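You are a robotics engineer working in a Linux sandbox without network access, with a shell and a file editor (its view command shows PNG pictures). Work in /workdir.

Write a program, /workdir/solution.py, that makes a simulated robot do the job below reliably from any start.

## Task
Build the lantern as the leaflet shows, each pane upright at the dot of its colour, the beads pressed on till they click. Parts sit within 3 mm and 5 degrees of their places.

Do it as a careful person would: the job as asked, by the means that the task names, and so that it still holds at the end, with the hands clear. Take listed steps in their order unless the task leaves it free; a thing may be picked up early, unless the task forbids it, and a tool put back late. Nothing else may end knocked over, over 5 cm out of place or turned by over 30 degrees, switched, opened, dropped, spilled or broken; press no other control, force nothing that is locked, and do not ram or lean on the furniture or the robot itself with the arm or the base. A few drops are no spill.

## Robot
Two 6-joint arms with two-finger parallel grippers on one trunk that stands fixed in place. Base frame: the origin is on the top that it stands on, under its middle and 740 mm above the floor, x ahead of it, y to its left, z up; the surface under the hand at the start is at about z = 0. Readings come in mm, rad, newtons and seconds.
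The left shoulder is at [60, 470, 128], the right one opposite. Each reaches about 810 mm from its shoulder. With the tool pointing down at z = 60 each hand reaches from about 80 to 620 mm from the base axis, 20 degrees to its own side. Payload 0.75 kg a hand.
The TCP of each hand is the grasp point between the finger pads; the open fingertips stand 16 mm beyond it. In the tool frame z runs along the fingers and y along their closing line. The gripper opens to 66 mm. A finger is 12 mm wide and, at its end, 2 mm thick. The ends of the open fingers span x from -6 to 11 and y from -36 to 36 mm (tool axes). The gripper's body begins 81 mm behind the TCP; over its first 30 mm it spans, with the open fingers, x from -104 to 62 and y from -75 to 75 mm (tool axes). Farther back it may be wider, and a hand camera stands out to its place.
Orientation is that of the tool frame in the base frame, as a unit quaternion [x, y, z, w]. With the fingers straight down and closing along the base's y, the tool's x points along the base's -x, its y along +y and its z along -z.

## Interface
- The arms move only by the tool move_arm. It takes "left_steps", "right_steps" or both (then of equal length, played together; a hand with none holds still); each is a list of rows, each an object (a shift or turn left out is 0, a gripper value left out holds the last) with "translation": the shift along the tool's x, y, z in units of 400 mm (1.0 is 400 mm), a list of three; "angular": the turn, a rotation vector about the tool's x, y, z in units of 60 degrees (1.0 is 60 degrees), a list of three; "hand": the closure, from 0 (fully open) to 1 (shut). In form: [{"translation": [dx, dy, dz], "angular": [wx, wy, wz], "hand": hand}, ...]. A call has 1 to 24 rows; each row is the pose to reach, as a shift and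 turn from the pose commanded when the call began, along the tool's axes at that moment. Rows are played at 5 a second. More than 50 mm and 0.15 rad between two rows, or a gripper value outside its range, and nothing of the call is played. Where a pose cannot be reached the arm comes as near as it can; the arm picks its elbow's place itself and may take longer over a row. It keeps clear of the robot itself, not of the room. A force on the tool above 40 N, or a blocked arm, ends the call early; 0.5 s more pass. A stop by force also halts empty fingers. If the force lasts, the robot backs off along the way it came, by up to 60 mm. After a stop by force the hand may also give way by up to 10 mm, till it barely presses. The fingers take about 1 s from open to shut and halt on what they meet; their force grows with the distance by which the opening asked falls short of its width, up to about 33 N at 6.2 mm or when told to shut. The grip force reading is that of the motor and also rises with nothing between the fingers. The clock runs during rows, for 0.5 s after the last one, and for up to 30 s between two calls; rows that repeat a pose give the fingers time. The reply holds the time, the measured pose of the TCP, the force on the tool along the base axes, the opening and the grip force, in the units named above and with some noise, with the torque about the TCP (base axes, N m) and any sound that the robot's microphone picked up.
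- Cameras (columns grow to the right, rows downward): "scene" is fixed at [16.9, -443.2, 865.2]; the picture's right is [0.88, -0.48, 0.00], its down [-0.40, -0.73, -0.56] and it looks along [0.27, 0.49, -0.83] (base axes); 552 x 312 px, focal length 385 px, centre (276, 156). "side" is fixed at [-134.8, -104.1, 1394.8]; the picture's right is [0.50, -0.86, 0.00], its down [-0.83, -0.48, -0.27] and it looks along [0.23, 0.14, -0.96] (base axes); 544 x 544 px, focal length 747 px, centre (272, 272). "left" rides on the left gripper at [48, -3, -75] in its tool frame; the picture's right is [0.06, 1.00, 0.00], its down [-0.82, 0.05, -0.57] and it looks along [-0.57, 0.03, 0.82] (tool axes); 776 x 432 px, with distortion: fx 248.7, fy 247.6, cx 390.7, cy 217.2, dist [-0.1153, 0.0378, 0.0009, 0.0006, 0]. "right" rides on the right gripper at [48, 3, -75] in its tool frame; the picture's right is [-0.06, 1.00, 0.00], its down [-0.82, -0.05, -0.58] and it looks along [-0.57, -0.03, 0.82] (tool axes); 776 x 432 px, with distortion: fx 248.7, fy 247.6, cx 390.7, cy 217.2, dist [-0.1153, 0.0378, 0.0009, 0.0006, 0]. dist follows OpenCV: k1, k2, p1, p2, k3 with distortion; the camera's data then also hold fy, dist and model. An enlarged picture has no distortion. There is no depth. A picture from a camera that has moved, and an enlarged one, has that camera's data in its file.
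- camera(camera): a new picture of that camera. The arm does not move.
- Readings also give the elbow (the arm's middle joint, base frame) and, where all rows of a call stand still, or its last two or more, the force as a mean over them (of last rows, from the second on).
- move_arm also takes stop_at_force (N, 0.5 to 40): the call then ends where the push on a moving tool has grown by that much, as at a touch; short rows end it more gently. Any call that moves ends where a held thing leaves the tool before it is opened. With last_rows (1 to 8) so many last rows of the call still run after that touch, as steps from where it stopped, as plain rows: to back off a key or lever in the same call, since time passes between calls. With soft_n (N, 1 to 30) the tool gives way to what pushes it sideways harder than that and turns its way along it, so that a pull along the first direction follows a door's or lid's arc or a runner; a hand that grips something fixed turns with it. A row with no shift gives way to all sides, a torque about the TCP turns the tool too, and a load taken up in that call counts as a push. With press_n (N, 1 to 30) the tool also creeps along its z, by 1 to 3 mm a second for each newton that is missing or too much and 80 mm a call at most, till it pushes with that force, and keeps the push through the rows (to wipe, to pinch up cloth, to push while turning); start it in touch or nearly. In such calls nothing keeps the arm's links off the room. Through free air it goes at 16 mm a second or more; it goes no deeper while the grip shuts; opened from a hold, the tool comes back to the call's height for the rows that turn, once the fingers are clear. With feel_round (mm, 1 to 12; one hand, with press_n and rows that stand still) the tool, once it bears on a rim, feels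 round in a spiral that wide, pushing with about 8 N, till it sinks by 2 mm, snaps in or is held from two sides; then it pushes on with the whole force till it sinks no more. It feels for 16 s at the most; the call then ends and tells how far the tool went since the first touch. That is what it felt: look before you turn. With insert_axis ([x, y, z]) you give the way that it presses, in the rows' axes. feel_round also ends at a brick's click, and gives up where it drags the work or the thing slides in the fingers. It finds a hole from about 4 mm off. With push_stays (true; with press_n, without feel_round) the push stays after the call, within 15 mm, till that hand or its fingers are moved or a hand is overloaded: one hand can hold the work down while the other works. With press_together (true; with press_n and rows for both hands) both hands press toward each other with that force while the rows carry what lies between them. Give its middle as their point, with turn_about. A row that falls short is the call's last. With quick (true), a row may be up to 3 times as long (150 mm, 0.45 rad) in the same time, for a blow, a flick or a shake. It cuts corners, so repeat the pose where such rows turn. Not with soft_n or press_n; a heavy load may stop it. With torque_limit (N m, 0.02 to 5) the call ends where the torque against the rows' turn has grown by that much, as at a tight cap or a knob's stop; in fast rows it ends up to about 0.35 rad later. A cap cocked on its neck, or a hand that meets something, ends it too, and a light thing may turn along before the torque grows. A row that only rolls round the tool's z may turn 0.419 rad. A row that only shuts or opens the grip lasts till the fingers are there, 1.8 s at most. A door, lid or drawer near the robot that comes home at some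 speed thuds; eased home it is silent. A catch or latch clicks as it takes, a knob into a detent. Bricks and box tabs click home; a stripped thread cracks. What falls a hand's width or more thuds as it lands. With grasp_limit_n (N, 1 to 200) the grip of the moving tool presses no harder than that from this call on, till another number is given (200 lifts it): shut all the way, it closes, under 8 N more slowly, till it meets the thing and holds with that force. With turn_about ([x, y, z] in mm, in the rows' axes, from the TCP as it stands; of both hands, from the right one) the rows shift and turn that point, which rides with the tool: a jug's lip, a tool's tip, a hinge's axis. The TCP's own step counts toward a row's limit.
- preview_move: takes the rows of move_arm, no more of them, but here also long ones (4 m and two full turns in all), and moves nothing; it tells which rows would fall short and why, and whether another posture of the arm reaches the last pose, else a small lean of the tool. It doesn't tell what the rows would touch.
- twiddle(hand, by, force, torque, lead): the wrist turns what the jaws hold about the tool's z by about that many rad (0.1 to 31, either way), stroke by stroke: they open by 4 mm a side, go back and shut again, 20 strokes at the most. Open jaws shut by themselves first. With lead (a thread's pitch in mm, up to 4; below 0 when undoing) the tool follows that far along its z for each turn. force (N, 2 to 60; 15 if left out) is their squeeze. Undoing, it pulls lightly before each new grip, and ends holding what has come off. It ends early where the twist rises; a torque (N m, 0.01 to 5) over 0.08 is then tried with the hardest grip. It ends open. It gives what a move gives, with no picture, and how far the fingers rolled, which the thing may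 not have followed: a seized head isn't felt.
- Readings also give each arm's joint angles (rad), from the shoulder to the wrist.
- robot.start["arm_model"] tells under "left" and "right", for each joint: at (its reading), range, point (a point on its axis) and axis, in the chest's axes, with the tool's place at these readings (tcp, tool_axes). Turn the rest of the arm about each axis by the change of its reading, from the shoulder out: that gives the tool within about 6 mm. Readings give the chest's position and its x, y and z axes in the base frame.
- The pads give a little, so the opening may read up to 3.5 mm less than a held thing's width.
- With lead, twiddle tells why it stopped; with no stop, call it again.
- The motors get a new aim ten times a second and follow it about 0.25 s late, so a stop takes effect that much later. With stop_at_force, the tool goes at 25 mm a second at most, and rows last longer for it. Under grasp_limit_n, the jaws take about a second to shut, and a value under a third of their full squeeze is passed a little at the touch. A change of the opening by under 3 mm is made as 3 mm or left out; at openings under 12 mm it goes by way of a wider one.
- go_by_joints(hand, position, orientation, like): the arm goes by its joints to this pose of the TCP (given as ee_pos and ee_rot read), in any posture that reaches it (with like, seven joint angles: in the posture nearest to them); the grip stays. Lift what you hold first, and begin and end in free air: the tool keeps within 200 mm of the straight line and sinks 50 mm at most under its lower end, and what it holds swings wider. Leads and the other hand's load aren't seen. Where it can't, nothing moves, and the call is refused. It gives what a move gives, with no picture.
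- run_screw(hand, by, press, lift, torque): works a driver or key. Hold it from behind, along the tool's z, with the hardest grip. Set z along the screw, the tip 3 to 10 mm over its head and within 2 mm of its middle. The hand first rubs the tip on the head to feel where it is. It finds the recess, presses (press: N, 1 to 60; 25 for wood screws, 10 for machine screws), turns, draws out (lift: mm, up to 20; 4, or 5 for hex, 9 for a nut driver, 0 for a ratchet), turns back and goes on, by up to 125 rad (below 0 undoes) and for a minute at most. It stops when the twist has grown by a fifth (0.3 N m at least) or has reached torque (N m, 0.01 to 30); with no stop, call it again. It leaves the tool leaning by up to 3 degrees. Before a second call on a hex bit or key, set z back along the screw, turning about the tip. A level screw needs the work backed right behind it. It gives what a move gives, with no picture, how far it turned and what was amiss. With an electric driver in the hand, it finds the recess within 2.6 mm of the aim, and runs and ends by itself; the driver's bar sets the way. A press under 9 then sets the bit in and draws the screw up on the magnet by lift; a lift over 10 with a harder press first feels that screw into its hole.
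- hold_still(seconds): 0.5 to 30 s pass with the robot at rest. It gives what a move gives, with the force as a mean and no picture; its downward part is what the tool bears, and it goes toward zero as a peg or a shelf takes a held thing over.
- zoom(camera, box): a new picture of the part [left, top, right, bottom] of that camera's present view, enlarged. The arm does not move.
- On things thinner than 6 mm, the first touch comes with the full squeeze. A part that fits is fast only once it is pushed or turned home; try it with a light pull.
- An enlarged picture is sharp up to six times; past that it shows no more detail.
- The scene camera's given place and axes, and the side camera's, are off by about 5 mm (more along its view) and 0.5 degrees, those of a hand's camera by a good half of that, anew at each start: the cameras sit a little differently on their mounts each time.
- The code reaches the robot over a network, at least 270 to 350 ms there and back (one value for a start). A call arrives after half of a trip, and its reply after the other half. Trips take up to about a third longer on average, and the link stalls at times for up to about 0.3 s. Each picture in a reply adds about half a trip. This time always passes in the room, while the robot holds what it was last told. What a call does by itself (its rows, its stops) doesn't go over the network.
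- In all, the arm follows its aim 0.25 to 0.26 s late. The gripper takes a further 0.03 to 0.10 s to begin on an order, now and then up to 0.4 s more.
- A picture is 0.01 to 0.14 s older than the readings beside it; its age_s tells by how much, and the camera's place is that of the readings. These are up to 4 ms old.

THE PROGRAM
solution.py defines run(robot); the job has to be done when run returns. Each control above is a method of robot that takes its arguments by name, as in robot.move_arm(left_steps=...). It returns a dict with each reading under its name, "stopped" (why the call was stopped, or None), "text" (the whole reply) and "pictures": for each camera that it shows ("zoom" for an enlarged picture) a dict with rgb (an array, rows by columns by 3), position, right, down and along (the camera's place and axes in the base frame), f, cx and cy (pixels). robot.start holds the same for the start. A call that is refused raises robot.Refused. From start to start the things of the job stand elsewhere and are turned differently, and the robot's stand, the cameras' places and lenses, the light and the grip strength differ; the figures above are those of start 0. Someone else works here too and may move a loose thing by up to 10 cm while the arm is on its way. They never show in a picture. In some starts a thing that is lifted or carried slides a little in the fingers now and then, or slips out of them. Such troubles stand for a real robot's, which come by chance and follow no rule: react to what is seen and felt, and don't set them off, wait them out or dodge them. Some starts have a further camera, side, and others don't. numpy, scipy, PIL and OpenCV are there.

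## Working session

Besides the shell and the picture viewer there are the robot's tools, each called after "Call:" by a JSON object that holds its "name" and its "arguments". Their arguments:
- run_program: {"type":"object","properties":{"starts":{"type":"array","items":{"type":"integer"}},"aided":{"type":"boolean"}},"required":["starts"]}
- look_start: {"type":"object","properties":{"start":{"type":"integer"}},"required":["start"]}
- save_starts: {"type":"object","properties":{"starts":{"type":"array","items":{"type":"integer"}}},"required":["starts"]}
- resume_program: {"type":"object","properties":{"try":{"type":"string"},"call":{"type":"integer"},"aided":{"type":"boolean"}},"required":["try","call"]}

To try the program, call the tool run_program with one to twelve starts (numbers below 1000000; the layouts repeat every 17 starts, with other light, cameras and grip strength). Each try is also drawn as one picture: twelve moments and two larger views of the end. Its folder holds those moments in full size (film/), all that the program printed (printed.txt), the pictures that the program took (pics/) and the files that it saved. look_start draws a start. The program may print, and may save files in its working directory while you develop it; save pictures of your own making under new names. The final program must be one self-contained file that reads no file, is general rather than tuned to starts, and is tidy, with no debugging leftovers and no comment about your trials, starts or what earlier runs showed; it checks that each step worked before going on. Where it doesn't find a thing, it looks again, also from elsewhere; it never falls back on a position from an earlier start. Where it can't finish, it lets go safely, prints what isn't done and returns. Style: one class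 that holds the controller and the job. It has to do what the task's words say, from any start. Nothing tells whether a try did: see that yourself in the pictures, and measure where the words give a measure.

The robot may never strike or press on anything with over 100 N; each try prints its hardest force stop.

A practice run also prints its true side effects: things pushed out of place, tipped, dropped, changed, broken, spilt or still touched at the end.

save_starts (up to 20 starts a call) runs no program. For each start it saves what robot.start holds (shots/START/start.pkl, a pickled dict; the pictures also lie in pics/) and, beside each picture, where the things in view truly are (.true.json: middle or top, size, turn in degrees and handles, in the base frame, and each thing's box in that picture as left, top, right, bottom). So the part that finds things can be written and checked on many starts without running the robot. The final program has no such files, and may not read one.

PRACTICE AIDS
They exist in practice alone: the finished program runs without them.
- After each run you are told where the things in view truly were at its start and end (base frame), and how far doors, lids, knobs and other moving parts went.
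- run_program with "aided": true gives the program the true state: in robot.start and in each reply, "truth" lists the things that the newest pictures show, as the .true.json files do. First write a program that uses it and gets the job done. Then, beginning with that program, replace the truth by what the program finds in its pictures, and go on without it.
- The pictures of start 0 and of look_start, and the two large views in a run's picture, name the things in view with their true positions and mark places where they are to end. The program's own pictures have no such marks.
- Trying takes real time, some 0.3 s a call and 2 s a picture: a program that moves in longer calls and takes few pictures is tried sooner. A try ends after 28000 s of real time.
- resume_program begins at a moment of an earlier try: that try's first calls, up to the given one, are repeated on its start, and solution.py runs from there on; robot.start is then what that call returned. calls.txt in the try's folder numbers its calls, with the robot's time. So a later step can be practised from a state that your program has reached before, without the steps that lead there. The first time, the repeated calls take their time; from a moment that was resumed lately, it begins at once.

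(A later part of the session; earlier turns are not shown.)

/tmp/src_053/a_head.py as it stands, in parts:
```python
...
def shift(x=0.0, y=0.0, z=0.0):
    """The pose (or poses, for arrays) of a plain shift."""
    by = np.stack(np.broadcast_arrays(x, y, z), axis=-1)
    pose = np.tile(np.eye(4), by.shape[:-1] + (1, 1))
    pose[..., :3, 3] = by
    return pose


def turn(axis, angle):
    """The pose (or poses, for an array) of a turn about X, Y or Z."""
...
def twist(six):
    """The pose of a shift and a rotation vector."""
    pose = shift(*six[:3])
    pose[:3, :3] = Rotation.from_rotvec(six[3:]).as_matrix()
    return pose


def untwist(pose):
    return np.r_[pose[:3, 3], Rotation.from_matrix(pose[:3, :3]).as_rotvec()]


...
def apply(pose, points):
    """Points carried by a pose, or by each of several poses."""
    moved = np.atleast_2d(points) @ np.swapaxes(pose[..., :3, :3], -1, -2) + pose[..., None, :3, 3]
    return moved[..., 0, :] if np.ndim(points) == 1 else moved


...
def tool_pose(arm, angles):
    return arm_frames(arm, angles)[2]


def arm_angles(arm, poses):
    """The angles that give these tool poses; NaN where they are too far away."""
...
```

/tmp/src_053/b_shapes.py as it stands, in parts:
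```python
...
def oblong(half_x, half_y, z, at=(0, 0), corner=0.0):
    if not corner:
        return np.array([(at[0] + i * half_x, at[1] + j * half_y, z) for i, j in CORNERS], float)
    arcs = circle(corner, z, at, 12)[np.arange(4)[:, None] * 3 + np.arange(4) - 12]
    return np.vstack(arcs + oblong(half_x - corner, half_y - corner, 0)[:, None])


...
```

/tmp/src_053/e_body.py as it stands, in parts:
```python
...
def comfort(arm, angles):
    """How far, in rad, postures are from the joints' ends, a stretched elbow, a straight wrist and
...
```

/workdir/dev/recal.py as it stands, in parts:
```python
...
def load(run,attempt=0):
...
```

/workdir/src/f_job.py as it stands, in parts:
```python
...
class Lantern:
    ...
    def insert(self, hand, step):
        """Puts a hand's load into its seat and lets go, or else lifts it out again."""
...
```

```bash
cd /workdir/dev; cat > /tmp/simorder.py <<'E'
import sys; sys.path.insert(0,'/workdir/dev')
from replay import *
marks=np.vstack([oblong(60,60,DECK),oblong(PITCH,PITCH,ROD_TIP)]); rng=np.random.default_rng(0)
def model(N,e,A,order):
    G=N.root@twist(e[6:12])@inv(N.root)
    return G@tool_pose(N,A+e[:6]) if order=='after' else tool_pose(N,arm_angles(N,G@tool_pose(N,A))+e[:6])
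for run,e0 in (('054_start136',[.92,.53,-.05,-3.74,3.3,-1.68,11.8,3.1,3.1,-.09,.91,.33]),('054_start142',[.6,.28,-.1,-2.55,1.76,4.13,6.2,1.4,.8,-.32,.23,.22])):
    nom,sg,b,T=pickle.load(open(f'/tmp/cals/{run}.pkl','rb')); N=nom['left']; e0=np.r_[e0,np.zeros(6)]*np.r_[[DEG]*6,1,1,1,[DEG]*3,[1]*6]
    A=np.array([a for h,a,p in sg if h=='left']); seen=apply(inv(model(N,e0,A,'before')@N.camera)@b,marks)
    n=3000; P=shift(rng.uniform(80,480,n),rng.uniform(-100,500,n),rng.uniform(20,140,n))@turn(Z,rng.uniform(-3,3,n))@turn(Y,np.pi+rng.uniform(-.8,.8,n))@turn(Z,np.pi*rng.integers(0,2,n))
    Aw=arm_angles(N,P); Aw=Aw[comfort(N,Aw)>.15]; Tw=model(N,e0,Aw,'before'); ok=np.isfinite(Tw).all((1,2)); Aw,Tw=Aw[ok],Tw[ok]
    for order,loss,tips in (('after','cauchy',0),('after','cauchy',1),('after','linear',1),('before','cauchy',1)):
        def res(x):
            e=x*ERROR_PLAY; cam=N.camera@twist(e[12:])
            return np.nan_to_num(np.r_[((apply(inv(model(N,e,A,order)@cam)@b,marks)-seen)*(1,1,.4)).ravel()/.25,x,tips*(apply(cam@inv(N.camera),np.array([(4,33,16),(4,-33,16.)]))-[(4,33,16),(4,-33,16)]).ravel()/.1])
        x=least_squares(res,np.zeros(18)).x; x=least_squares(res,x,loss=loss,f_scale=3).x; e=x*ERROR_PLAY
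        E=np.nan_to_num((model(N,e,Aw,order)-Tw)[:,:3,3]); R=np.degrees([np.linalg.norm(untwist(m)[3:]) for m in inv(Tw)@model(N,e,Aw,order) if np.isfinite(m).all()])
        print(run,order,loss,tips,'miss',np.sqrt((res(x)[:len(A)*24].reshape(-1,24)**2).sum(1)/8)*.25,'cam',e[12:15],'work mean',E.mean(0),'std',E.std(0),'max',np.abs(E).max(0),'deg',R.mean().round(2),R.max().round(2))
E
OMP_NUM_THREADS=1 python3 /tmp/simorder.py
```

```text
054_start136 after cauchy 0 miss [0.64 0.58 0.91 0.52 1.77 0.84 0.6  1.73] cam [ 1.19 -1.58  2.11] work mean [-0.62  1.43  1.23] std [2.21 1.1  0.79] max [4.68 4.99 3.95] deg 0.55 1.0
054_start136 after cauchy 1 miss [0.62 0.46 0.83 0.75 1.94 1.24 0.43 1.49] cam [ 0.38 -1.46  2.29] work mean [-0.84  1.59  1.39] std [1.99 1.04 0.72] max [4.61 4.84 3.73] deg 0.53 1.0
054_start136 after linear 1 miss [0.82 0.79 0.8  0.55 1.62 1.05 0.87 2.13] cam [ 0.32 -0.09  0.75] work mean [0.55 0.54 0.38] std [2.37 1.1  0.94] max [5.39 4.65 3.72] deg 0.46 1.01
054_start136 before cauchy 1 miss [0. 0. 0. 0. 0. 0. 0. 0.] cam [-0. -0.  0.] work mean [-0. -0. -0.] std [0. 0. 0.] max [0.01 0.01 0.01] deg 0.0 0.0
054_start142 after cauchy 0 miss [0.27 0.08 0.2  0.21 0.09 0.47 0.26 0.32] cam [ 0.03 -0.6   0.52] work mean [-0.25  0.05  0.51] std [0.41 0.23 0.16] max [1.04 1.34 0.96] deg 0.14 0.3
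054_start142 after cauchy 1 miss [0.26 0.11 0.16 0.25 0.16 0.62 0.25 0.25] cam [ 0.04 -0.13  0.19] work mean [ 0.04 -0.13  0.05] std [0.46 0.26 0.15] max [1.07 1.3  0.41] deg 0.1 0.24
054_start142 after linear 1 miss [0.29 0.14 0.18 0.27 0.18 0.58 0.28 0.28] cam [ 0.04 -0.09  0.14] work mean [ 0.09 -0.15  0.01] std [0.49 0.28 0.16] max [1.2  1.37 0.39] deg 0.11 0.25
054_start142 before cauchy 1 miss [0. 0. 0. 0. 0. 0. 0. 0.] cam [ 0. -0.  0.] work mean [-0. -0. -0.] std [0. 0. 0.] max [0.   0.   0.01] deg 0.01 0.01
```

```bash
cd /workdir; ls; ls src dev; wc -l src/*; cat src/d_calib.py
```

```text
dev
m1.png
m2.png
m3.png
mont.py
pics
runs
shots
solution.py
src
start0
truth_all.txt
dev:
__pycache__
assemble.py
before_again.py
cal1.py
cal2.py
cal3.py
cal4.py
collect.py
collect_cal.py
data.py
drop.py
dry.py
evalcal.py
evalfar.py
evalfit.py
evalsight.py
evalstock.py
fake.py
fallen.py
lb
lg
lib0.py
meas1.py
meas2.py
mem.sh
noway.py
patch.py
plan.py
plot.py
recal.py
replay.py
rs
sides.py
simcal.py
slid.py
stat_bead.py
stat_bead2.py
stat_enter.py
stat_light.py
stat_slide.py
stub.py
t13.py
t54.py
t64.py
t64b.py
traces.py
vis0.py
wrap.py

src:
__pycache__
a_head.py
b_shapes.py
c_vision.py
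d_calib.py
e_body.py
f_job.py
      0 src/__pycache__
    127 src/a_head.py
    198 src/b_shapes.py
    324 src/c_vision.py
     41 src/d_calib.py
    169 src/e_body.py
   1151 src/f_job.py
   2010 total
from c_vision import *
#<<<

# ---------------------------------------------------------------- calibration
# An arm's errors: six angle offsets, a twist of its foot and a twist of its camera's mount.

ERROR_PLAY = np.array([0.02, 0.015, 0.015, 0.05, 0.05, 0.05] + [5.0] * 3 + [0.012] * 3 + [4.0] * 3 + [0.006] * 3)


def corrected_arm(nominal, errors):
    return SimpleNamespace(root=nominal.root @ twist(errors[6:12]), links=nominal.links,
                           offsets=errors[:6], usual=errors[:6],
                           low=nominal.low + errors[:6], high=nominal.high + errors[:6],
                           camera=nominal.camera @ twist(errors[12:]))


def solve_errors(nominal, sightings, base_pose):
    """The errors of both arms and the base's pose that best explain how the base was seen. A
    sighting is a hand, its angles as read and the base's pose in its camera. Also returns by how
    many mm each sighting is missed."""
    marks = np.vstack([oblong(60, 60, DECK), oblong(PITCH, PITCH, ROD_TIP)])
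    hands = np.array([hand for hand, _, _ in sightings])
    angles = np.array([read for _, read, _ in sightings])
    seen = apply(np.array([pose for _, _, pose in sightings]), marks)

    def unpack(x):
        errors = {hand: six * ERROR_PLAY for hand, six in zip(HANDS, x[3:].reshape(2, -1))}
        return errors, base_pose @ shift(*x[:2] * 50) @ turn(Z, x[2] * 0.3)

    def misses(x):
        errors, base = unpack(x)
        expected = np.zeros_like(seen)
        for hand in HANDS:
            arm, rows = corrected_arm(nominal[hand], errors[hand]), hands == hand
            expected[rows] = apply(inv(tool_pose(arm, angles[rows] + arm.offsets) @ arm.camera) @ base, marks)
        return (expected - seen) * (1, 1, 0.4)

    x = np.zeros(3 + 2 * len(ERROR_PLAY))
    for loss, scale in (("linear", 1.0), ("cauchy", 3.0)):
        x = least_squares(lambda v: np.r_[misses(v).ravel() / 0.25, v], x, loss=loss, f_scale=scale, max_nfev=25).x
    return *unpack(x), np.sqrt(np.mean(np.sum(misses(x) ** 2, axis=2), axis=1))wc: src/__pycache__: Is a directory
```

```bash
cd /workdir; cat /tmp/tips1.py; echo ------; cat /tmp/tips2.py; echo ------; cat dev/recal.py; echo -----; cat dev/stub.py
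```

```text
import sys; sys.path.insert(0,'/workdir/dev')
from recal import *
def tips_shape(p):
    w0,kx,t0,ky=p; lines=[]
    for side in (-1,1):
        rings=[oblong(w0+kx*b,(t0+ky*b)/2,16-b,(0,side*(OPEN+t0+ky*b)/2)) for b in (24,0)]
        lines.append(('finger',np.delete(loft(rings),slice(4,8),axis=0)))
    return shape(lines,[box(1,1,-200,-199)])
COLOURS['finger']=(0,360,1e-6,.45,.001,.6)
DATA=[]
for f in sorted(glob.glob('/tmp/cals/*.pkl')):
    run=f[10:-4]; S=int(run.split('start')[1]); L=Lantern(Fake(S)); fs=sorted(glob.glob(f'/workdir/runs/{run}/pics/*_zoom.json'))
    for h,ns in (('left',(1,2,3,8,13)),('right',(4,5,6,18,23))):
        ps=[]
        for n in ns: p=json.load(open(fs[n])); p['rgb']=cv2.imread(fs[n][:-4]+'png')[...,::-1].copy(); ps.append(p)
        p=dict(ps[0]); p['rgb']=np.median([q['rgb'] for q in ps],axis=0).astype(np.uint8)
        DATA.append((run,h,L.nominal[h].camera,L.balance[h],p,ps))
def fitone(d,form,pic=None):
    run,h,cam,bal,p,ps=d; v=make_view(pic or p,bal); v.pose=cam.copy(); t=new_thing('tips',form,np.eye(4))
    g,sh=fit([v],loose(v,play_of(3,.4)),[t],(1,.5),[t]); return v,t,g,sh[id(t)]
if __name__=='__main__':
    def resid(p,sub):
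        out=[]
        for d in sub:
            v,t,g,sh=fitone(d,tips_shape(p)); refine([v],[loose(v,play_of(3,.3))],[t],[t],reaches=(3,2)); l=outline(v,t,[t]); o,m=edge_candidates(l,4); out.append(np.minimum(np.abs(o[:,0]),2).mean())
        return np.mean(out)
    from scipy.optimize import minimize
    r=minimize(resid,(5.2,.17,.5,.4),args=(DATA[::6],),method='Nelder-Mead',options=dict(maxfev=70,initial_simplex=np.array((5.2,.17,.5,.4))+np.vstack([np.zeros(4),np.diag([.3,.02,.5,.05])]))); print(r.x.round(3).tolist(),r.fun)
    ims=[]
    for d in DATA[::11]:
        v,t,g,sh=fitone(d,tips_shape(r.x)); px=outline(v,t,[t]).pixels; c=px.mean(0).astype(int); lo=c-(140,50)
        im=cv2.resize(np.uint8(255*(v.rgb[lo[1]:lo[1]+110,lo[0]:lo[0]+280,::-1]/255)**.6),None,fx=3,fy=3,interpolation=cv2.INTER_CUBIC)
        for x,y in (px-lo)*3: cv2.circle(im,(int(x),int(y)),1,(0,255,0),-1)
        ims.append(im); print(g,sh)
    cv2.imwrite('/tmp/m.png',np.vstack([np.hstack(ims[:2]),np.hstack(ims[2:4])]))
------
import sys; sys.path.insert(0,'/tmp')
from tips1 import *
form=tips_shape((4.9,.18,1,.5)); tip=np.array([0,0,16.]); N=[];C=[];SP=[];F={}
for d in DATA:
    run,h,cam,bal,p,ps=d; v,t,g,sh=fitone(d,form); F[run,h]=v.pose
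    SP.append([apply(fitone(d,form,q)[0].pose@inv(v.pose),tip)-tip for q in ps])
    nom,sg,b,T=pickle.load(open(f'/tmp/cals/{run}.pkl','rb')); e,b,m=solve_errors(nom,sg,b); c=corrected_arm(nom[h],e[h]).camera
    N.append(apply(cam@inv(v.pose),tip)-tip); C.append(apply(c@inv(v.pose),tip)-tip)
    print(run[4:],h[0],N[-1].round(1),C[-1].round(1),round(sh[0],2))
print('nominal',np.mean(N,0),np.std(N,0),'calibrated',np.mean(C,0),np.std(C,0),'single pics',np.std(SP,(0,1)),np.abs(SP).max((0,1)))
pickle.dump(F,open('/tmp/tipfits.pkl','wb'))
------
"""Replays the calibration of a run from its pictures."""
import sys; sys.path.insert(0,'/workdir/dev')
from replay import *
from fake import Fake
import re as RE
cv2.setNumThreads(1)
def load(run,attempt=0):
    S=int(run.split('start')[1]); F=Fake(S%17); d=f'/workdir/runs/{run}/pics/'
    L=Lantern(F)
    for n in ('left','right','scene'):
        p=json.load(open(d+f'000_{n}.json')); p['rgb']=cv2.imread(d+f'000_{n}.png')[...,::-1].copy(); L.balance[n]=table_grey(p)
    ck=glob.glob(f'/workdir/runs/{run}/ck_*survey.pkl')
    if ck: K=pickle.load(open(ck[0],'rb')); L.nominal=K['nominal']; L.balance=K['balance']; L.was=K
    elif os.path.exists(f'/workdir/shots/{S}'): L=Lantern(Fake(S))
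    L.arms={h:corrected_arm(L.nominal[h],0*ERROR_PLAY) for h in HANDS}
    fs=sorted(glob.glob(d+'*_zoom.json'),key=lambda f:int(RE.search(r'(\d+)_zoom',f)[1]))[27*attempt:27*attempt+27]
    cams=['scene']+['left']*3+['right']*3+['left']*10+['right']*10; shots=[]
    park={h:arm_angles(L.arms[h],shift(L.arms[h].root[0,3]+230,L.arms[h].root[1,3],350)@turn(Y,np.pi)) for h in HANDS}
    for f,c in zip(fs,cams):
        p=json.load(open(f)); p['rgb']=cv2.imread(f[:-4]+'png')[...,::-1].copy(); a=dict(park)
        if c in HANDS: a[c]=arm_angles(L.nominal[c],camera_pose(p)@inv(L.nominal[c].camera))
        shots.append(SimpleNamespace(camera=c,picture=p,gaps=dict(left=66,right=66),angles=a))
    L.base=L.find_base(shots[:7]); L.scene=[L.base]
    close=[shots[k+i] for k in (7,17) for i in (0,2,3,4,5,7,8,9)]
    return L,shots,close
def sheet(L,close,play,out):
    ims=[]
    for s in close:
        v0=L.view(s); v0.robot=[]; last={}
        orig=M.refine
        def spy(views,*a,**k): r=orig(views,*a,**k); last.update(v=views[0],r=r); return r
        M.refine=spy; ok=L.sight_base(s,play); M.refine=orig
        im=draw(last['v'],[L.base]); 
        for x,y in outline(v0,L.base,[L.base]).pixels: cv2.circle(im,(int(x),int(y)),1,(0,0,255),-1)
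        d=untwist(inv(v0.pose)@last['v'].pose); im=cv2.resize(im,(400,225),interpolation=cv2.INTER_AREA)
        cv2.putText(im,f"{s.camera[0]} {last['r'][id(L.base)][0]:.2f} {d[:3].round()} {np.degrees(d[3:]).round(1)}",(2,14),0,.42,(0,255,255) if ok else (0,0,255),1); ims.append(im)
    cv2.imwrite(out,np.vstack([np.hstack(ims[i:i+4]) for i in range(0,16,4)]))
if __name__=='__main__':
    L,shots,close=load(sys.argv[1]); print(W(L.base.local),L.balance); sheet(L,close,play_of(8,3.2),sys.argv[2])
-----
import sys; sys.path[:0]=['/workdir/src','/workdir/dev']
import f_job as M, wrap as Wr
def run(robot):
    Wr.make(M)(robot).build()
```

```bash
cd /workdir; sed -n 1,420p src/f_job.py
```

```text
from e_body import *
#<<<

# ---------------------------------------------------------------- the job

ROOM = 25.0         # kept round the arm and its load on the way
HOVER = 140.0       # the height of a part's foot when it is brought over the base
LIFT = 35.0         # how far a part goes straight up from the table
RELEASE = 14.0      # how far the fingers open to let a part go
FLAT = np.array([1, 1, 0, 0, 0, 1.0])                   # the play of a thing that stands on the table
FINEST = 3.5        # pixels to a mm, at most, in an enlarged picture
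VIEW_PLAY = np.array([1.0] * 3 + [0.3 * DEG] * 3)
PANE_PLAY = np.array([1.5, 1.5, 0, 0, 1.5 * DEG, 0])    # in its slot of the block
LYING = shift(z=12) @ turn(Y, QUARTER) @ shift(z=-45)   # a post on its side
STOCK = {"leaflet": 1, "block": 1, "roof": 1, "post": 4, "light": 1, "bead": 4}
# The share of a part's outline that must be found for the part to count as seen.
LEAST = {"light": 0.45, "post": 0.5, "pane": 0.5, "roof": 0.5, "bead": 0.25}
# The widths of the searches that are made for a part at each degree of doubt about where it is.
SEARCHES = {0.25: (0.5,), 1: (1, 0.4), 5: (3, 1, 0.4)}
# How high above its seat a part's foot comes free of what it slides on or into.
ENTRY = {"light": 5.0, "post": ROD_TIP - DECK, "pane": POST_TOP - DECK,
         "roof": ROD_TIP - POST_TOP, "bead": ROD_TIP - ROOF_TOP}
# How hard, in N, a part may be pushed before it has entered its seat.
TOUCH = {"light": 5, "post": 5, "pane": 5, "roof": 5, "bead": 10}
# How far above its seat a part may be let go.
LOOSE = {"light": 3.4, "post": 8.0, "pane": 8.0, "roof": 4.0, "bead": 4.0}


def play_of(length, angle):
    return np.array([length] * 3 + [angle * DEG] * 3)


def new_thing(kind, form, local, parent=None):
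    return SimpleNamespace(kind=kind, hold=kind, shape=form, local=local, parent=parent, rest=np.eye(4),
                           colour=None, seated=False, likeness=1.0, misses=0)


def corners(thing, tools=None):
    boxes = thing.shape.boxes
    return apply(pose_of(thing, tools), skin([(boxes[:, 0].min(axis=0), boxes[:, 1].max(axis=0))], 999))


class Lantern:
    """Drives both arms, keeps track of the parts and puts them together."""

    def __init__(self, robot):
        self.robot, self.reply = robot, robot.start
        self.lenses = {name: robot.start["pictures"][name] for name in HANDS + ("scene",)}
        self.balance = {name: table_grey(lens) for name, lens in self.lenses.items()}
        self.nominal = {hand: nominal_arm(robot.start, hand) for hand in HANDS}
        for hand, arm in self.nominal.items():
            arm.camera = inv(self.reading(hand)) @ camera_pose(self.lenses[hand])
        self.arms = {hand: corrected_arm(self.nominal[hand], 0 * ERROR_PLAY) for hand in HANDS}
        self.drives = {hand: SimpleNamespace() for hand in HANDS}
        for hand in HANDS:
            self.lose_aim(hand)
        self.fixtures = np.vstack([MAST] + [FOOT + (*arm.root[:2, 3], 0) for arm in self.nominal.values()])
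        self.fixture_cloud = skin(self.fixtures, 14)
        self.floor = 260.0      # nothing goes lower till the table has been looked over
        self.scene, self.base, self.dots, self.table, self.eases = [], None, {}, None, {}
        self.snaps, self.troubles = 0, (RuntimeError, ValueError, robot.Refused)
        self.barred = {hand: [] for hand in HANDS}      # postures that an arm has failed at
        self.duds = []                                  # spots where a close look found nothing
        self.rng = np.random.default_rng(0)

    # ------------------------------------------------------------ readings

    def call(self, control, **arguments):
        """Uses one of the robot's controls, and counts the beads that are heard to snap on or pop off."""
        reply = getattr(self.robot, control)(**arguments)
        heard = " ".join(re.findall("heard:.*", reply["text"]))
        self.snaps += len(re.findall("snap|click", heard)) - heard.count("pop")
        return reply

    def reading(self, hand):
        pose = shift(*self.reply[hand + "_ee_pos"])
        pose[:3, :3] = Rotation.from_quat(self.reply[hand + "_ee_rot"]).as_matrix()
        return pose

    def angles(self, hand):
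        return arm_angles(self.nominal[hand], self.reading(hand)) + self.arms[hand].offsets

    def tool(self, hand):
        return tool_pose(self.arms[hand], self.angles(hand))

    def tools(self):
        return {hand: self.tool(hand) for hand in HANDS}

    def gap(self, hand):
        return self.reply[hand + "_finger_gap"]

    def load(self, hand):
        return next((thing for thing in self.scene if thing.parent == hand), None)

    # ------------------------------------------------------------ moving

    def lose_aim(self, hand):
        """Goes on from the reading, where the pose that the robot aims at isn't known."""
        vars(self.drives[hand]).update(aim=self.reading(hand), goal=self.angles(hand), lead=-sag(self.angles(hand)),
                                       slack=np.zeros(6), known=False)

    def correct(self, hand, by):
        """Takes an arm's angles to be by so much larger than they were thought to be."""
        self.arms[hand].offsets = self.arms[hand].offsets + by
        self.drives[hand].goal = self.drives[hand].goal + by

    def renew_aim(self, hand):
        """Gives the robot a known pose to aim at."""
        drive = self.drives[hand]
        angles = self.angles(hand)
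        pose = tool_pose(self.nominal[hand], angles + sag(angles) - self.arms[hand].offsets)
        try:
            self.reply = self.call("go_by_joints", hand=hand, position=pose[:3, 3].tolist(),
                                   orientation=Rotation.from_matrix(pose[:3, :3]).as_quat().tolist(),
                                   like=self.reply[hand + "_joint angles"])
        except self.robot.Refused:
            return
        self.lose_aim(hand)
        if not self.reply["stopped"]:
            drive.aim, drive.known, drive.lead = pose, True, np.zeros(6)

    def play(self, hand, path, gap=None, push=0.0, **limits):
        """Sends an arm through these angles, each a little ahead for friction, and by push. Returns
        whether it went all the way."""
        drive, aims = self.drives[hand], [self.drives[hand].aim]
        if not np.isfinite(path).all():
            raise RuntimeError("a pose is out of reach")
        for angles in path:
            drive.slack = np.clip(drive.slack + 6 * (angles - drive.goal), -FRICTION, FRICTION)
            drive.goal = angles
            ahead = angles + sag(angles) + drive.lead + drive.slack + push
            aims.extend(between(aims[-1], tool_pose(self.nominal[hand], ahead - self.arms[hand].offsets), 48, 340))
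        closure = {} if gap is None else {"hand": 1 - gap / OPEN}
        for first in range(1, len(aims), 24):
            moves = [untwist(inv(drive.aim) @ aim) for aim in aims[first:first + 24]]
            rows = [{"translation": (move[:3] / 400).tolist(), "angular": (move[3:] / (60 * DEG)).tolist(), **closure}
                    for move in moves]
            self.reply = self.call("move_arm", **{hand + "_steps": rows}, **limits)
            drive.aim = aims[first + len(rows) - 1]
            if "out of reach" in self.reply["text"]:
                self.barred[hand].append(drive.goal)
            if "out of reach" in self.reply["text"] or self.reply["stopped"]:
                self.lose_aim(hand)
                return False
        return True

    def set_gap(self, hand, gap):
        self.play(hand, [self.drives[hand].goal] * 2, gap)

    def shut_on(self, hand, thing):
        """Shuts the fingers as hard as a thing bears. Returns whether they hold it."""
        self.play(hand, [self.drives[hand].goal] * 2, 0, grasp_limit_n=GRIPS[thing.hold].squeeze)
        return self.holds(hand, thing)

    def slide(self, hand, pose, step=8.0, push=0.0):
        """Moves the tool in a straight line, by so many mm a row."""
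        arm = self.arms[hand]
        poses = between(tool_pose(arm, self.drives[hand].goal), pose, step)
        path = arm_angles(arm, np.concatenate([poses, poses[-1:]]))
        if np.abs(np.diff(np.vstack([self.drives[hand].goal, path]), axis=0)).max() > 0.5:
            raise RuntimeError("the wrist is at its end")
        return self.play(hand, path, push=push)

    def make_up(self, hand, pose, share=0.8):
        """Makes up, in later moves, for a share of what the tool is short of a pose. Returns that."""
        drive, short = self.drives[hand], np.clip(arm_angles(self.arms[hand], pose) - self.angles(hand), -0.02, 0.02)
        drive.lead = np.clip(drive.lead + share * np.nan_to_num(short), -0.04, 0.04)
        return short

    def settle(self, hand, pose, within, tries):
        """Moves the tool to a pose nearby, and makes up for what it falls short till the pads are
        within so many mm. Returns whether nothing held it back."""
        drive, going = self.drives[hand], self.slide(hand, pose)
        for fade in 0.8 ** np.arange(tries):
            if not going or np.abs(apply(self.tool(hand) - pose, (0, 0, PAD))).max() < within:
                break
            drive.slack = np.clip(drive.slack + 4 * self.make_up(hand, pose, 0.7 * fade) * fade, -FRICTION, FRICTION)
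            going = self.play(hand, [drive.goal] * 2)
        return going and np.abs(apply(self.tool(hand) - pose, (0, 0, PAD))).max() < within + 3

    def travel(self, hand, goal, gap=None):
        """Takes an arm to a posture by a free way. The fingers narrow to gap before, or widen to it after."""
        drive = self.drives[hand]
        if not np.isfinite(goal).all():
            raise RuntimeError("a pose is out of reach")
        if gap is not None and gap < self.gap(hand) - 3:
            self.set_gap(hand, gap)
        self.correct(hand, self.arms[hand].usual - self.arms[hand].offsets)
        if not drive.known and self.clearance(hand, self.angles(hand)[None])[0] > 12:
            self.renew_aim(hand)
        for stop in self.route(hand, goal):
            drive.lead = drive.lead * (not drive.known)
            speed = 0.75 if self.load(hand) else 1.0
            poses = tool_pose(self.arms[hand], np.linspace(drive.goal, stop, 9))
            steps = np.array([untwist(move) for move in inv(poses[:-1]) @ poses[1:]])
            shifted, turned = np.linalg.norm(steps.reshape(-1, 2, 3), axis=2).max(axis=0)
            count = int(8 * max(shifted / 36, turned / 0.11) / speed) + 1
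            parts = np.r_[np.arange(1, count + 1) / count, 1][:, None]
            if not self.play(hand, drive.goal + parts * (stop - drive.goal)):
                raise RuntimeError(f"the {hand} arm was stopped on its way")
            if span(self.angles(hand), stop) > 30:
                self.lose_aim(hand)
                self.barred[hand].append(stop)
                raise RuntimeError(f"the {hand} arm didn't get where it was sent")
        if gap is not None and gap > self.gap(hand) + 3:
            self.set_gap(hand, gap)

    def park(self, hand):
        x, y = self.arms[hand].root[:2, 3]
        goal = arm_angles(self.arms[hand], shift(x + 230, y, 350) @ turn(Y, np.pi))
        if span(self.angles(hand), goal) > 30:
            self.travel(hand, goal)

    # ------------------------------------------------------------ keeping clear

    def arm_points(self, hand, angles, gap=None):
        """Points over an arm and its gripper: as it is, with its load, or empty and open by gap."""
        frames, load = arm_frames(self.arms[hand], angles), self.load(hand)
        parts = list(zip(frames, link_points(round(self.gap(hand) if gap is None else gap))))
        if load and gap is None:
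            parts.append((frames[2] @ load.local, load.shape.cloud))
        return np.concatenate([apply(pose, points) for pose, points in parts], axis=-2)

    def obstacles(self, hand, ignore=None, other_arm=True):
        """Search trees of the things and of the other arm, each with the extra room that it needs."""
        things = [t for t in self.scene if t.parent not in HANDS and t is not ignore]
        clouds = [(np.vstack([self.fixture_cloud] + [apply(pose_of(t), t.shape.cloud) for t in things]), 0.0)]
        if other_arm:
            clouds.append((self.arm_points(OTHER[hand], self.angles(OTHER[hand])), 25.0))
        return [(cKDTree(cloud), extra) for cloud, extra in clouds]

    def clearance(self, hand, angles, gap=None, obstacles=None):
        """How near an arm comes to anything in each of these postures, up to a little over ROOM."""
        points, back = self.arm_points(hand, angles, gap), inv(tool_pose(self.arms[hand], angles))
        links = sum(len(part) for part in link_points(0)[:2])
        room = np.minimum(points[:, links:, 2].min(axis=1) - self.floor, ROOM + 10)
        for tree, extra in obstacles or self.obstacles(hand):
            distances, numbers = tree.query(points, distance_upper_bound=ROOM + 10 + extra)
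            nearest = np.take_along_axis(numbers, np.argpartition(distances, 50)[:, :50], axis=1) % tree.n
            inner = box_distance(apply(back, tree.data[nearest]), gripper_boxes(self.gap(hand) if gap is None else gap))
            room = np.minimum(room, np.minimum(distances.min(axis=1), inner) - extra)
        return room

    def allowed(self, hand, angles, spare):
        """Which postures have this much comfort and lie away from those that the arm has failed at."""
        fine = comfort(self.arms[hand], angles) > spare
        for barred in self.barred[hand]:
            fine &= span(angles, barred) > 45
        return fine

    def route(self, hand, goal, room=ROOM):
        """The stops of a short way to a posture that leaves this much room, or else a little less."""
        arm, obstacles = self.arms[hand], self.obstacles(hand)
        ends = np.array([self.drives[hand].goal, goal])
        at_ends = self.clearance(hand, ends, obstacles=obstacles)

        def free(a, b):
            way = np.linspace(a, b, int(span(a, b) / 22) + 3)[1:-1]
            need = np.minimum((at_ends - 2 + room / 200 * span(way[:, None], ends)).min(axis=1), room)
            return all(np.all(self.clearance(hand, way[i::3], obstacles=obstacles) > need[i::3])
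                       for i in range(min(3, len(way))))

        if free(*ends):
            return ends[1:]
        poses = tool_pose(arm, ends)
        near = [arm_angles(arm, moved) for far in (60, 130, 220)
                for moved in (shift(z=far) @ poses, poses @ shift(z=-far))]
        near += [ends + (0, rise, 0, 0, 0, 0) for rise in (0.15, 0.3, 0.5)]
        mixed = ends[0] + self.rng.uniform(0, 1, (60, 6)) * (ends[1] - ends[0])
        mixed += self.rng.normal((0, 0.35, 0, 0, 0, 0), 0.25, (60, 6))
        stops = np.vstack(near + [mixed])
        stops = stops[self.allowed(hand, stops, 0)]
        stops = np.vstack([ends, stops[self.clearance(hand, stops, obstacles=obstacles) > room]])
        lengths, tried = span(stops[:, None], stops) + 120, set()
        lengths[0, 1] = lengths[1, 0] = np.inf
        for _ in range(150):
            before, way = dijkstra(lengths, indices=1, return_predecessors=True)[1], [0]
            while way[-1] not in (1, -9999):
                way.append(before[way[-1]])
            if way[-1] != 1:
                break
            for leg in zip(way, way[1:]):
                if leg not in tried and not free(*stops[list(leg)]):
                    lengths[leg] = lengths[leg[::-1]] = np.inf
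                    break
                tried.add(leg)
            else:
                return stops[way[1:]]
        if room > 10:
            return self.route(hand, goal, 0.6 * room)
        self.barred[hand].append(goal)
        raise RuntimeError(f"the {hand} arm finds no free way")

    # ------------------------------------------------------------ looking

    def snap(self, camera, points=None):
        """An enlarged picture round these points, or of the whole view, with the arms' readings."""
        lens = self.lenses[camera]
        size = np.array(lens["rgb"].shape[1::-1])
        low, high = 0 * size, size
        if points is not None:
            pose = self.tool(camera) @ self.arms[camera].camera if camera in HANDS else camera_pose(lens)
            eye = SimpleNamespace(pose=pose, focal=lens["f"], centre=(lens["cx"], lens["cy"]))
            pixels = project(eye, points).clip(0, size)
            least = max(1 / 6, lens["f"] / FINEST / np.linalg.norm(points.mean(axis=0) - pose[:3, 3]))
            half = size * np.clip(np.max((np.ptp(pixels, axis=0) * 1.1 + 8) / size), min(least, 1), 1) / 2
            middle = np.clip((pixels.min(axis=0) + pixels.max(axis=0)) / 2, half, size - half)
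            low, high = middle - half, middle + half
        part = np.r_[low, high].clip(0, np.tile(size, 2))
        picture = self.call("zoom", camera=camera, box=part.tolist())["pictures"]["zoom"]
        read = {hand: self.reading(hand) for hand in HANDS}
        if camera in HANDS:
            read[camera] = camera_pose(picture) @ inv(self.nominal[camera].camera)
        return SimpleNamespace(camera=camera, picture=picture, gaps={hand: self.gap(hand) for hand in HANDS},
                               angles={hand: arm_angles(self.nominal[hand], read[hand]) for hand in HANDS})

    def view(self, shot):
        """A picture placed by what is now known of the arms."""
        view = make_view(shot.picture, self.balance[shot.camera], shot.camera)
        view.robot = [(np.eye(4), self.fixtures)]
        for hand, arm in self.arms.items():
            solids = arm_solids(arm, shot.angles[hand] + arm.offsets, shot.gaps[hand])
            view.tools[hand] = solids[2][0]
            if hand == shot.camera:
                view.pose, solids = view.tools[hand] @ arm.camera, [(view.tools[hand], solids[2][1][:-1])]
            view.robot += solids
        return view

    def look(self, camera, points=None):
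        return self.view(self.snap(camera, points))

    def viewpoints(self, hand, points, elevations, distances, rolls, aside=22, pans=(0,), ignore=None):
        """Postures from which a hand's camera looks at some points, with the directions of sight and the
        share of the points that nothing hides. The tool is rolled, panned and tilted aside from each."""
        arm, middle = self.arms[hand], points.mean(axis=0)
        grid = np.meshgrid(np.arange(0, 360, 15) * DEG, np.array(elevations) * DEG, distances)
        bearing, elevation, distance = map(np.ravel, grid)
        eyes = shift(*middle) @ turn(Z, bearing) @ turn(Y, QUARTER + elevation) @ shift(z=-distance)
        turns = np.array([turn(Z, roll * DEG) @ turn(X, pan * DEG) for roll in rolls for pan in pans])
        poses = eyes[:, None] @ turns @ turn(Y, aside * DEG) @ shift(*-arm.camera[:3, 3])
        angles = arm_angles(arm, poses)
        fine = self.allowed(hand, angles, 0.1) & (poses[..., 2, 3] > self.floor + ROOM) & (poses[..., 0, 3] > 0)
        tools, other = self.tools(), OTHER[hand]
        solids = [(np.eye(4), self.fixtures)] + arm_solids(self.arms[other], self.angles(other), self.gap(other))
        solids += [(pose_of(t, tools), t.shape.boxes) for t in self.scene if t is not ignore]
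        shown = np.zeros(len(eyes))
        for i in np.flatnonzero(fine.any(axis=1)):
            shown[i] = 1 - np.any([hidden(points, eyes[i, :3, 3], *solid, own=True) for solid in solids], axis=0).mean()
        rows = np.nonzero(fine)[0]
        return angles[fine], eyes[rows, :3, 2], shown[rows]

    def best_free(self, hand, angles, merits):
        """The number of the best of these postures that is free."""
        obstacles = self.obstacles(hand)
        order = np.argsort(span(angles, self.angles(hand)) / 5000 - merits)
        for first in range(0, len(order), 20):
            few = order[first:first + 20]
            few = few[self.clearance(hand, angles[few], None if self.load(hand) else OPEN, obstacles) > ROOM]
            if len(few):
                return few[0]
        raise RuntimeError(f"the {hand} camera finds no place to look from")

    def go_best(self, hand, angles, merits, tries=3):
        """Takes an arm to the best of these postures that it can get to, and returns the number of that."""
        best = self.best_free(hand, angles, merits)
        try:
            self.travel(hand, angles[best], None if self.load(hand) else OPEN)
        except RuntimeError:
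            if tries == 1 or self.reply["stopped"]:
                raise
            return self.go_best(hand, angles, merits - 9 * (span(angles, angles[best]) < 120), tries - 1)
        return best

    def locate(self, thing, views, play, least=0.3):
        """Fits a thing to some views. If it isn't there, it stays as it was and False is returned."""
        before, scene = thing.local, [t for t in self.scene if t is not thing] + [thing]
        gain, shares = fit(views, loose(thing, play), scene, (1, 0.33))
        if len(views) > 1:
            shares = refine(views, [loose(thing, play / 3)] + [loose(view, VIEW_PLAY) for view in views], scene)
        share, count = shares[id(thing)]
        if gain < 0.2 or share < least or count < 15:
            thing.local = before
        return thing.local is not before

    # ------------------------------------------------------------ getting to know the table

    def look_over(self, hand, wide=0.0):
        """Pictures of a hand's side of the table from high above."""
        side, shots = np.sign(self.arms[hand].root[1, 3]), []
        for x, y in ((400, 420), (145, 220), (380, 30)):
            points = oblong(60, 60, 0, np.array([x, side * y]) + self.rng.uniform(-wide, wide, 2))
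            angles, sights, shown = self.viewpoints(hand, points, (50, 65, 80), (470, 540), range(-180, 180, 30), 12)
            with contextlib.suppress(RuntimeError):
                self.go_best(hand, angles, shown - sights[:, 2] + self.rng.uniform(0, wide / 300, len(shown)))
            shots.append(self.snap(hand))
        self.park(hand)
        return shots

    def find_base(self, shots):
        """The base's rough pose, from the picture that shows it best."""
        found = []
        for view in map(self.view, shots):
            base = new_thing("base", base_shape(), next(likely_places([view], base_shape(), {}, [])))
            gain, shares = fit([view], loose(base, FLAT * play_of(10, 7)), [base], (1, 0.4))
            share, count = shares[id(base)]
            found.append((gain * share * min(count, 100), base))
        return max(found, key=lambda pair: pair[0])[1]

    def look_at_base(self, hand, shots):
        """Close pictures of the base from several sides. Two of the whole view are added to shots."""
        points = corners(self.base)
        angles, _, shown = self.viewpoints(hand, points, (30, 42, 55, 70, 82), (300, 380, 480, 600, 720),
                                           range(-160, 180, 40), 15, (-35, 0, 35), self.base)
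        far = np.linalg.norm(tool_pose(self.arms[hand], angles)[:, :3, 3] - points.mean(axis=0), axis=1)
        visited, close = [np.full(6, 9.0)], []
        for count in range(8):
            novelty = np.linalg.norm((angles[:, None] - visited) * (3, 1.5, 1.5, 1, 1, 0.4), axis=2).min(axis=1)
            best = self.go_best(hand, angles, np.minimum(novelty, 2) + 3 * shown - far / 600)
            visited.append(angles[best])
            close.append(self.snap(hand, points + (0.1 + far[best] / 1200) * (points - points.mean(axis=0))))
```

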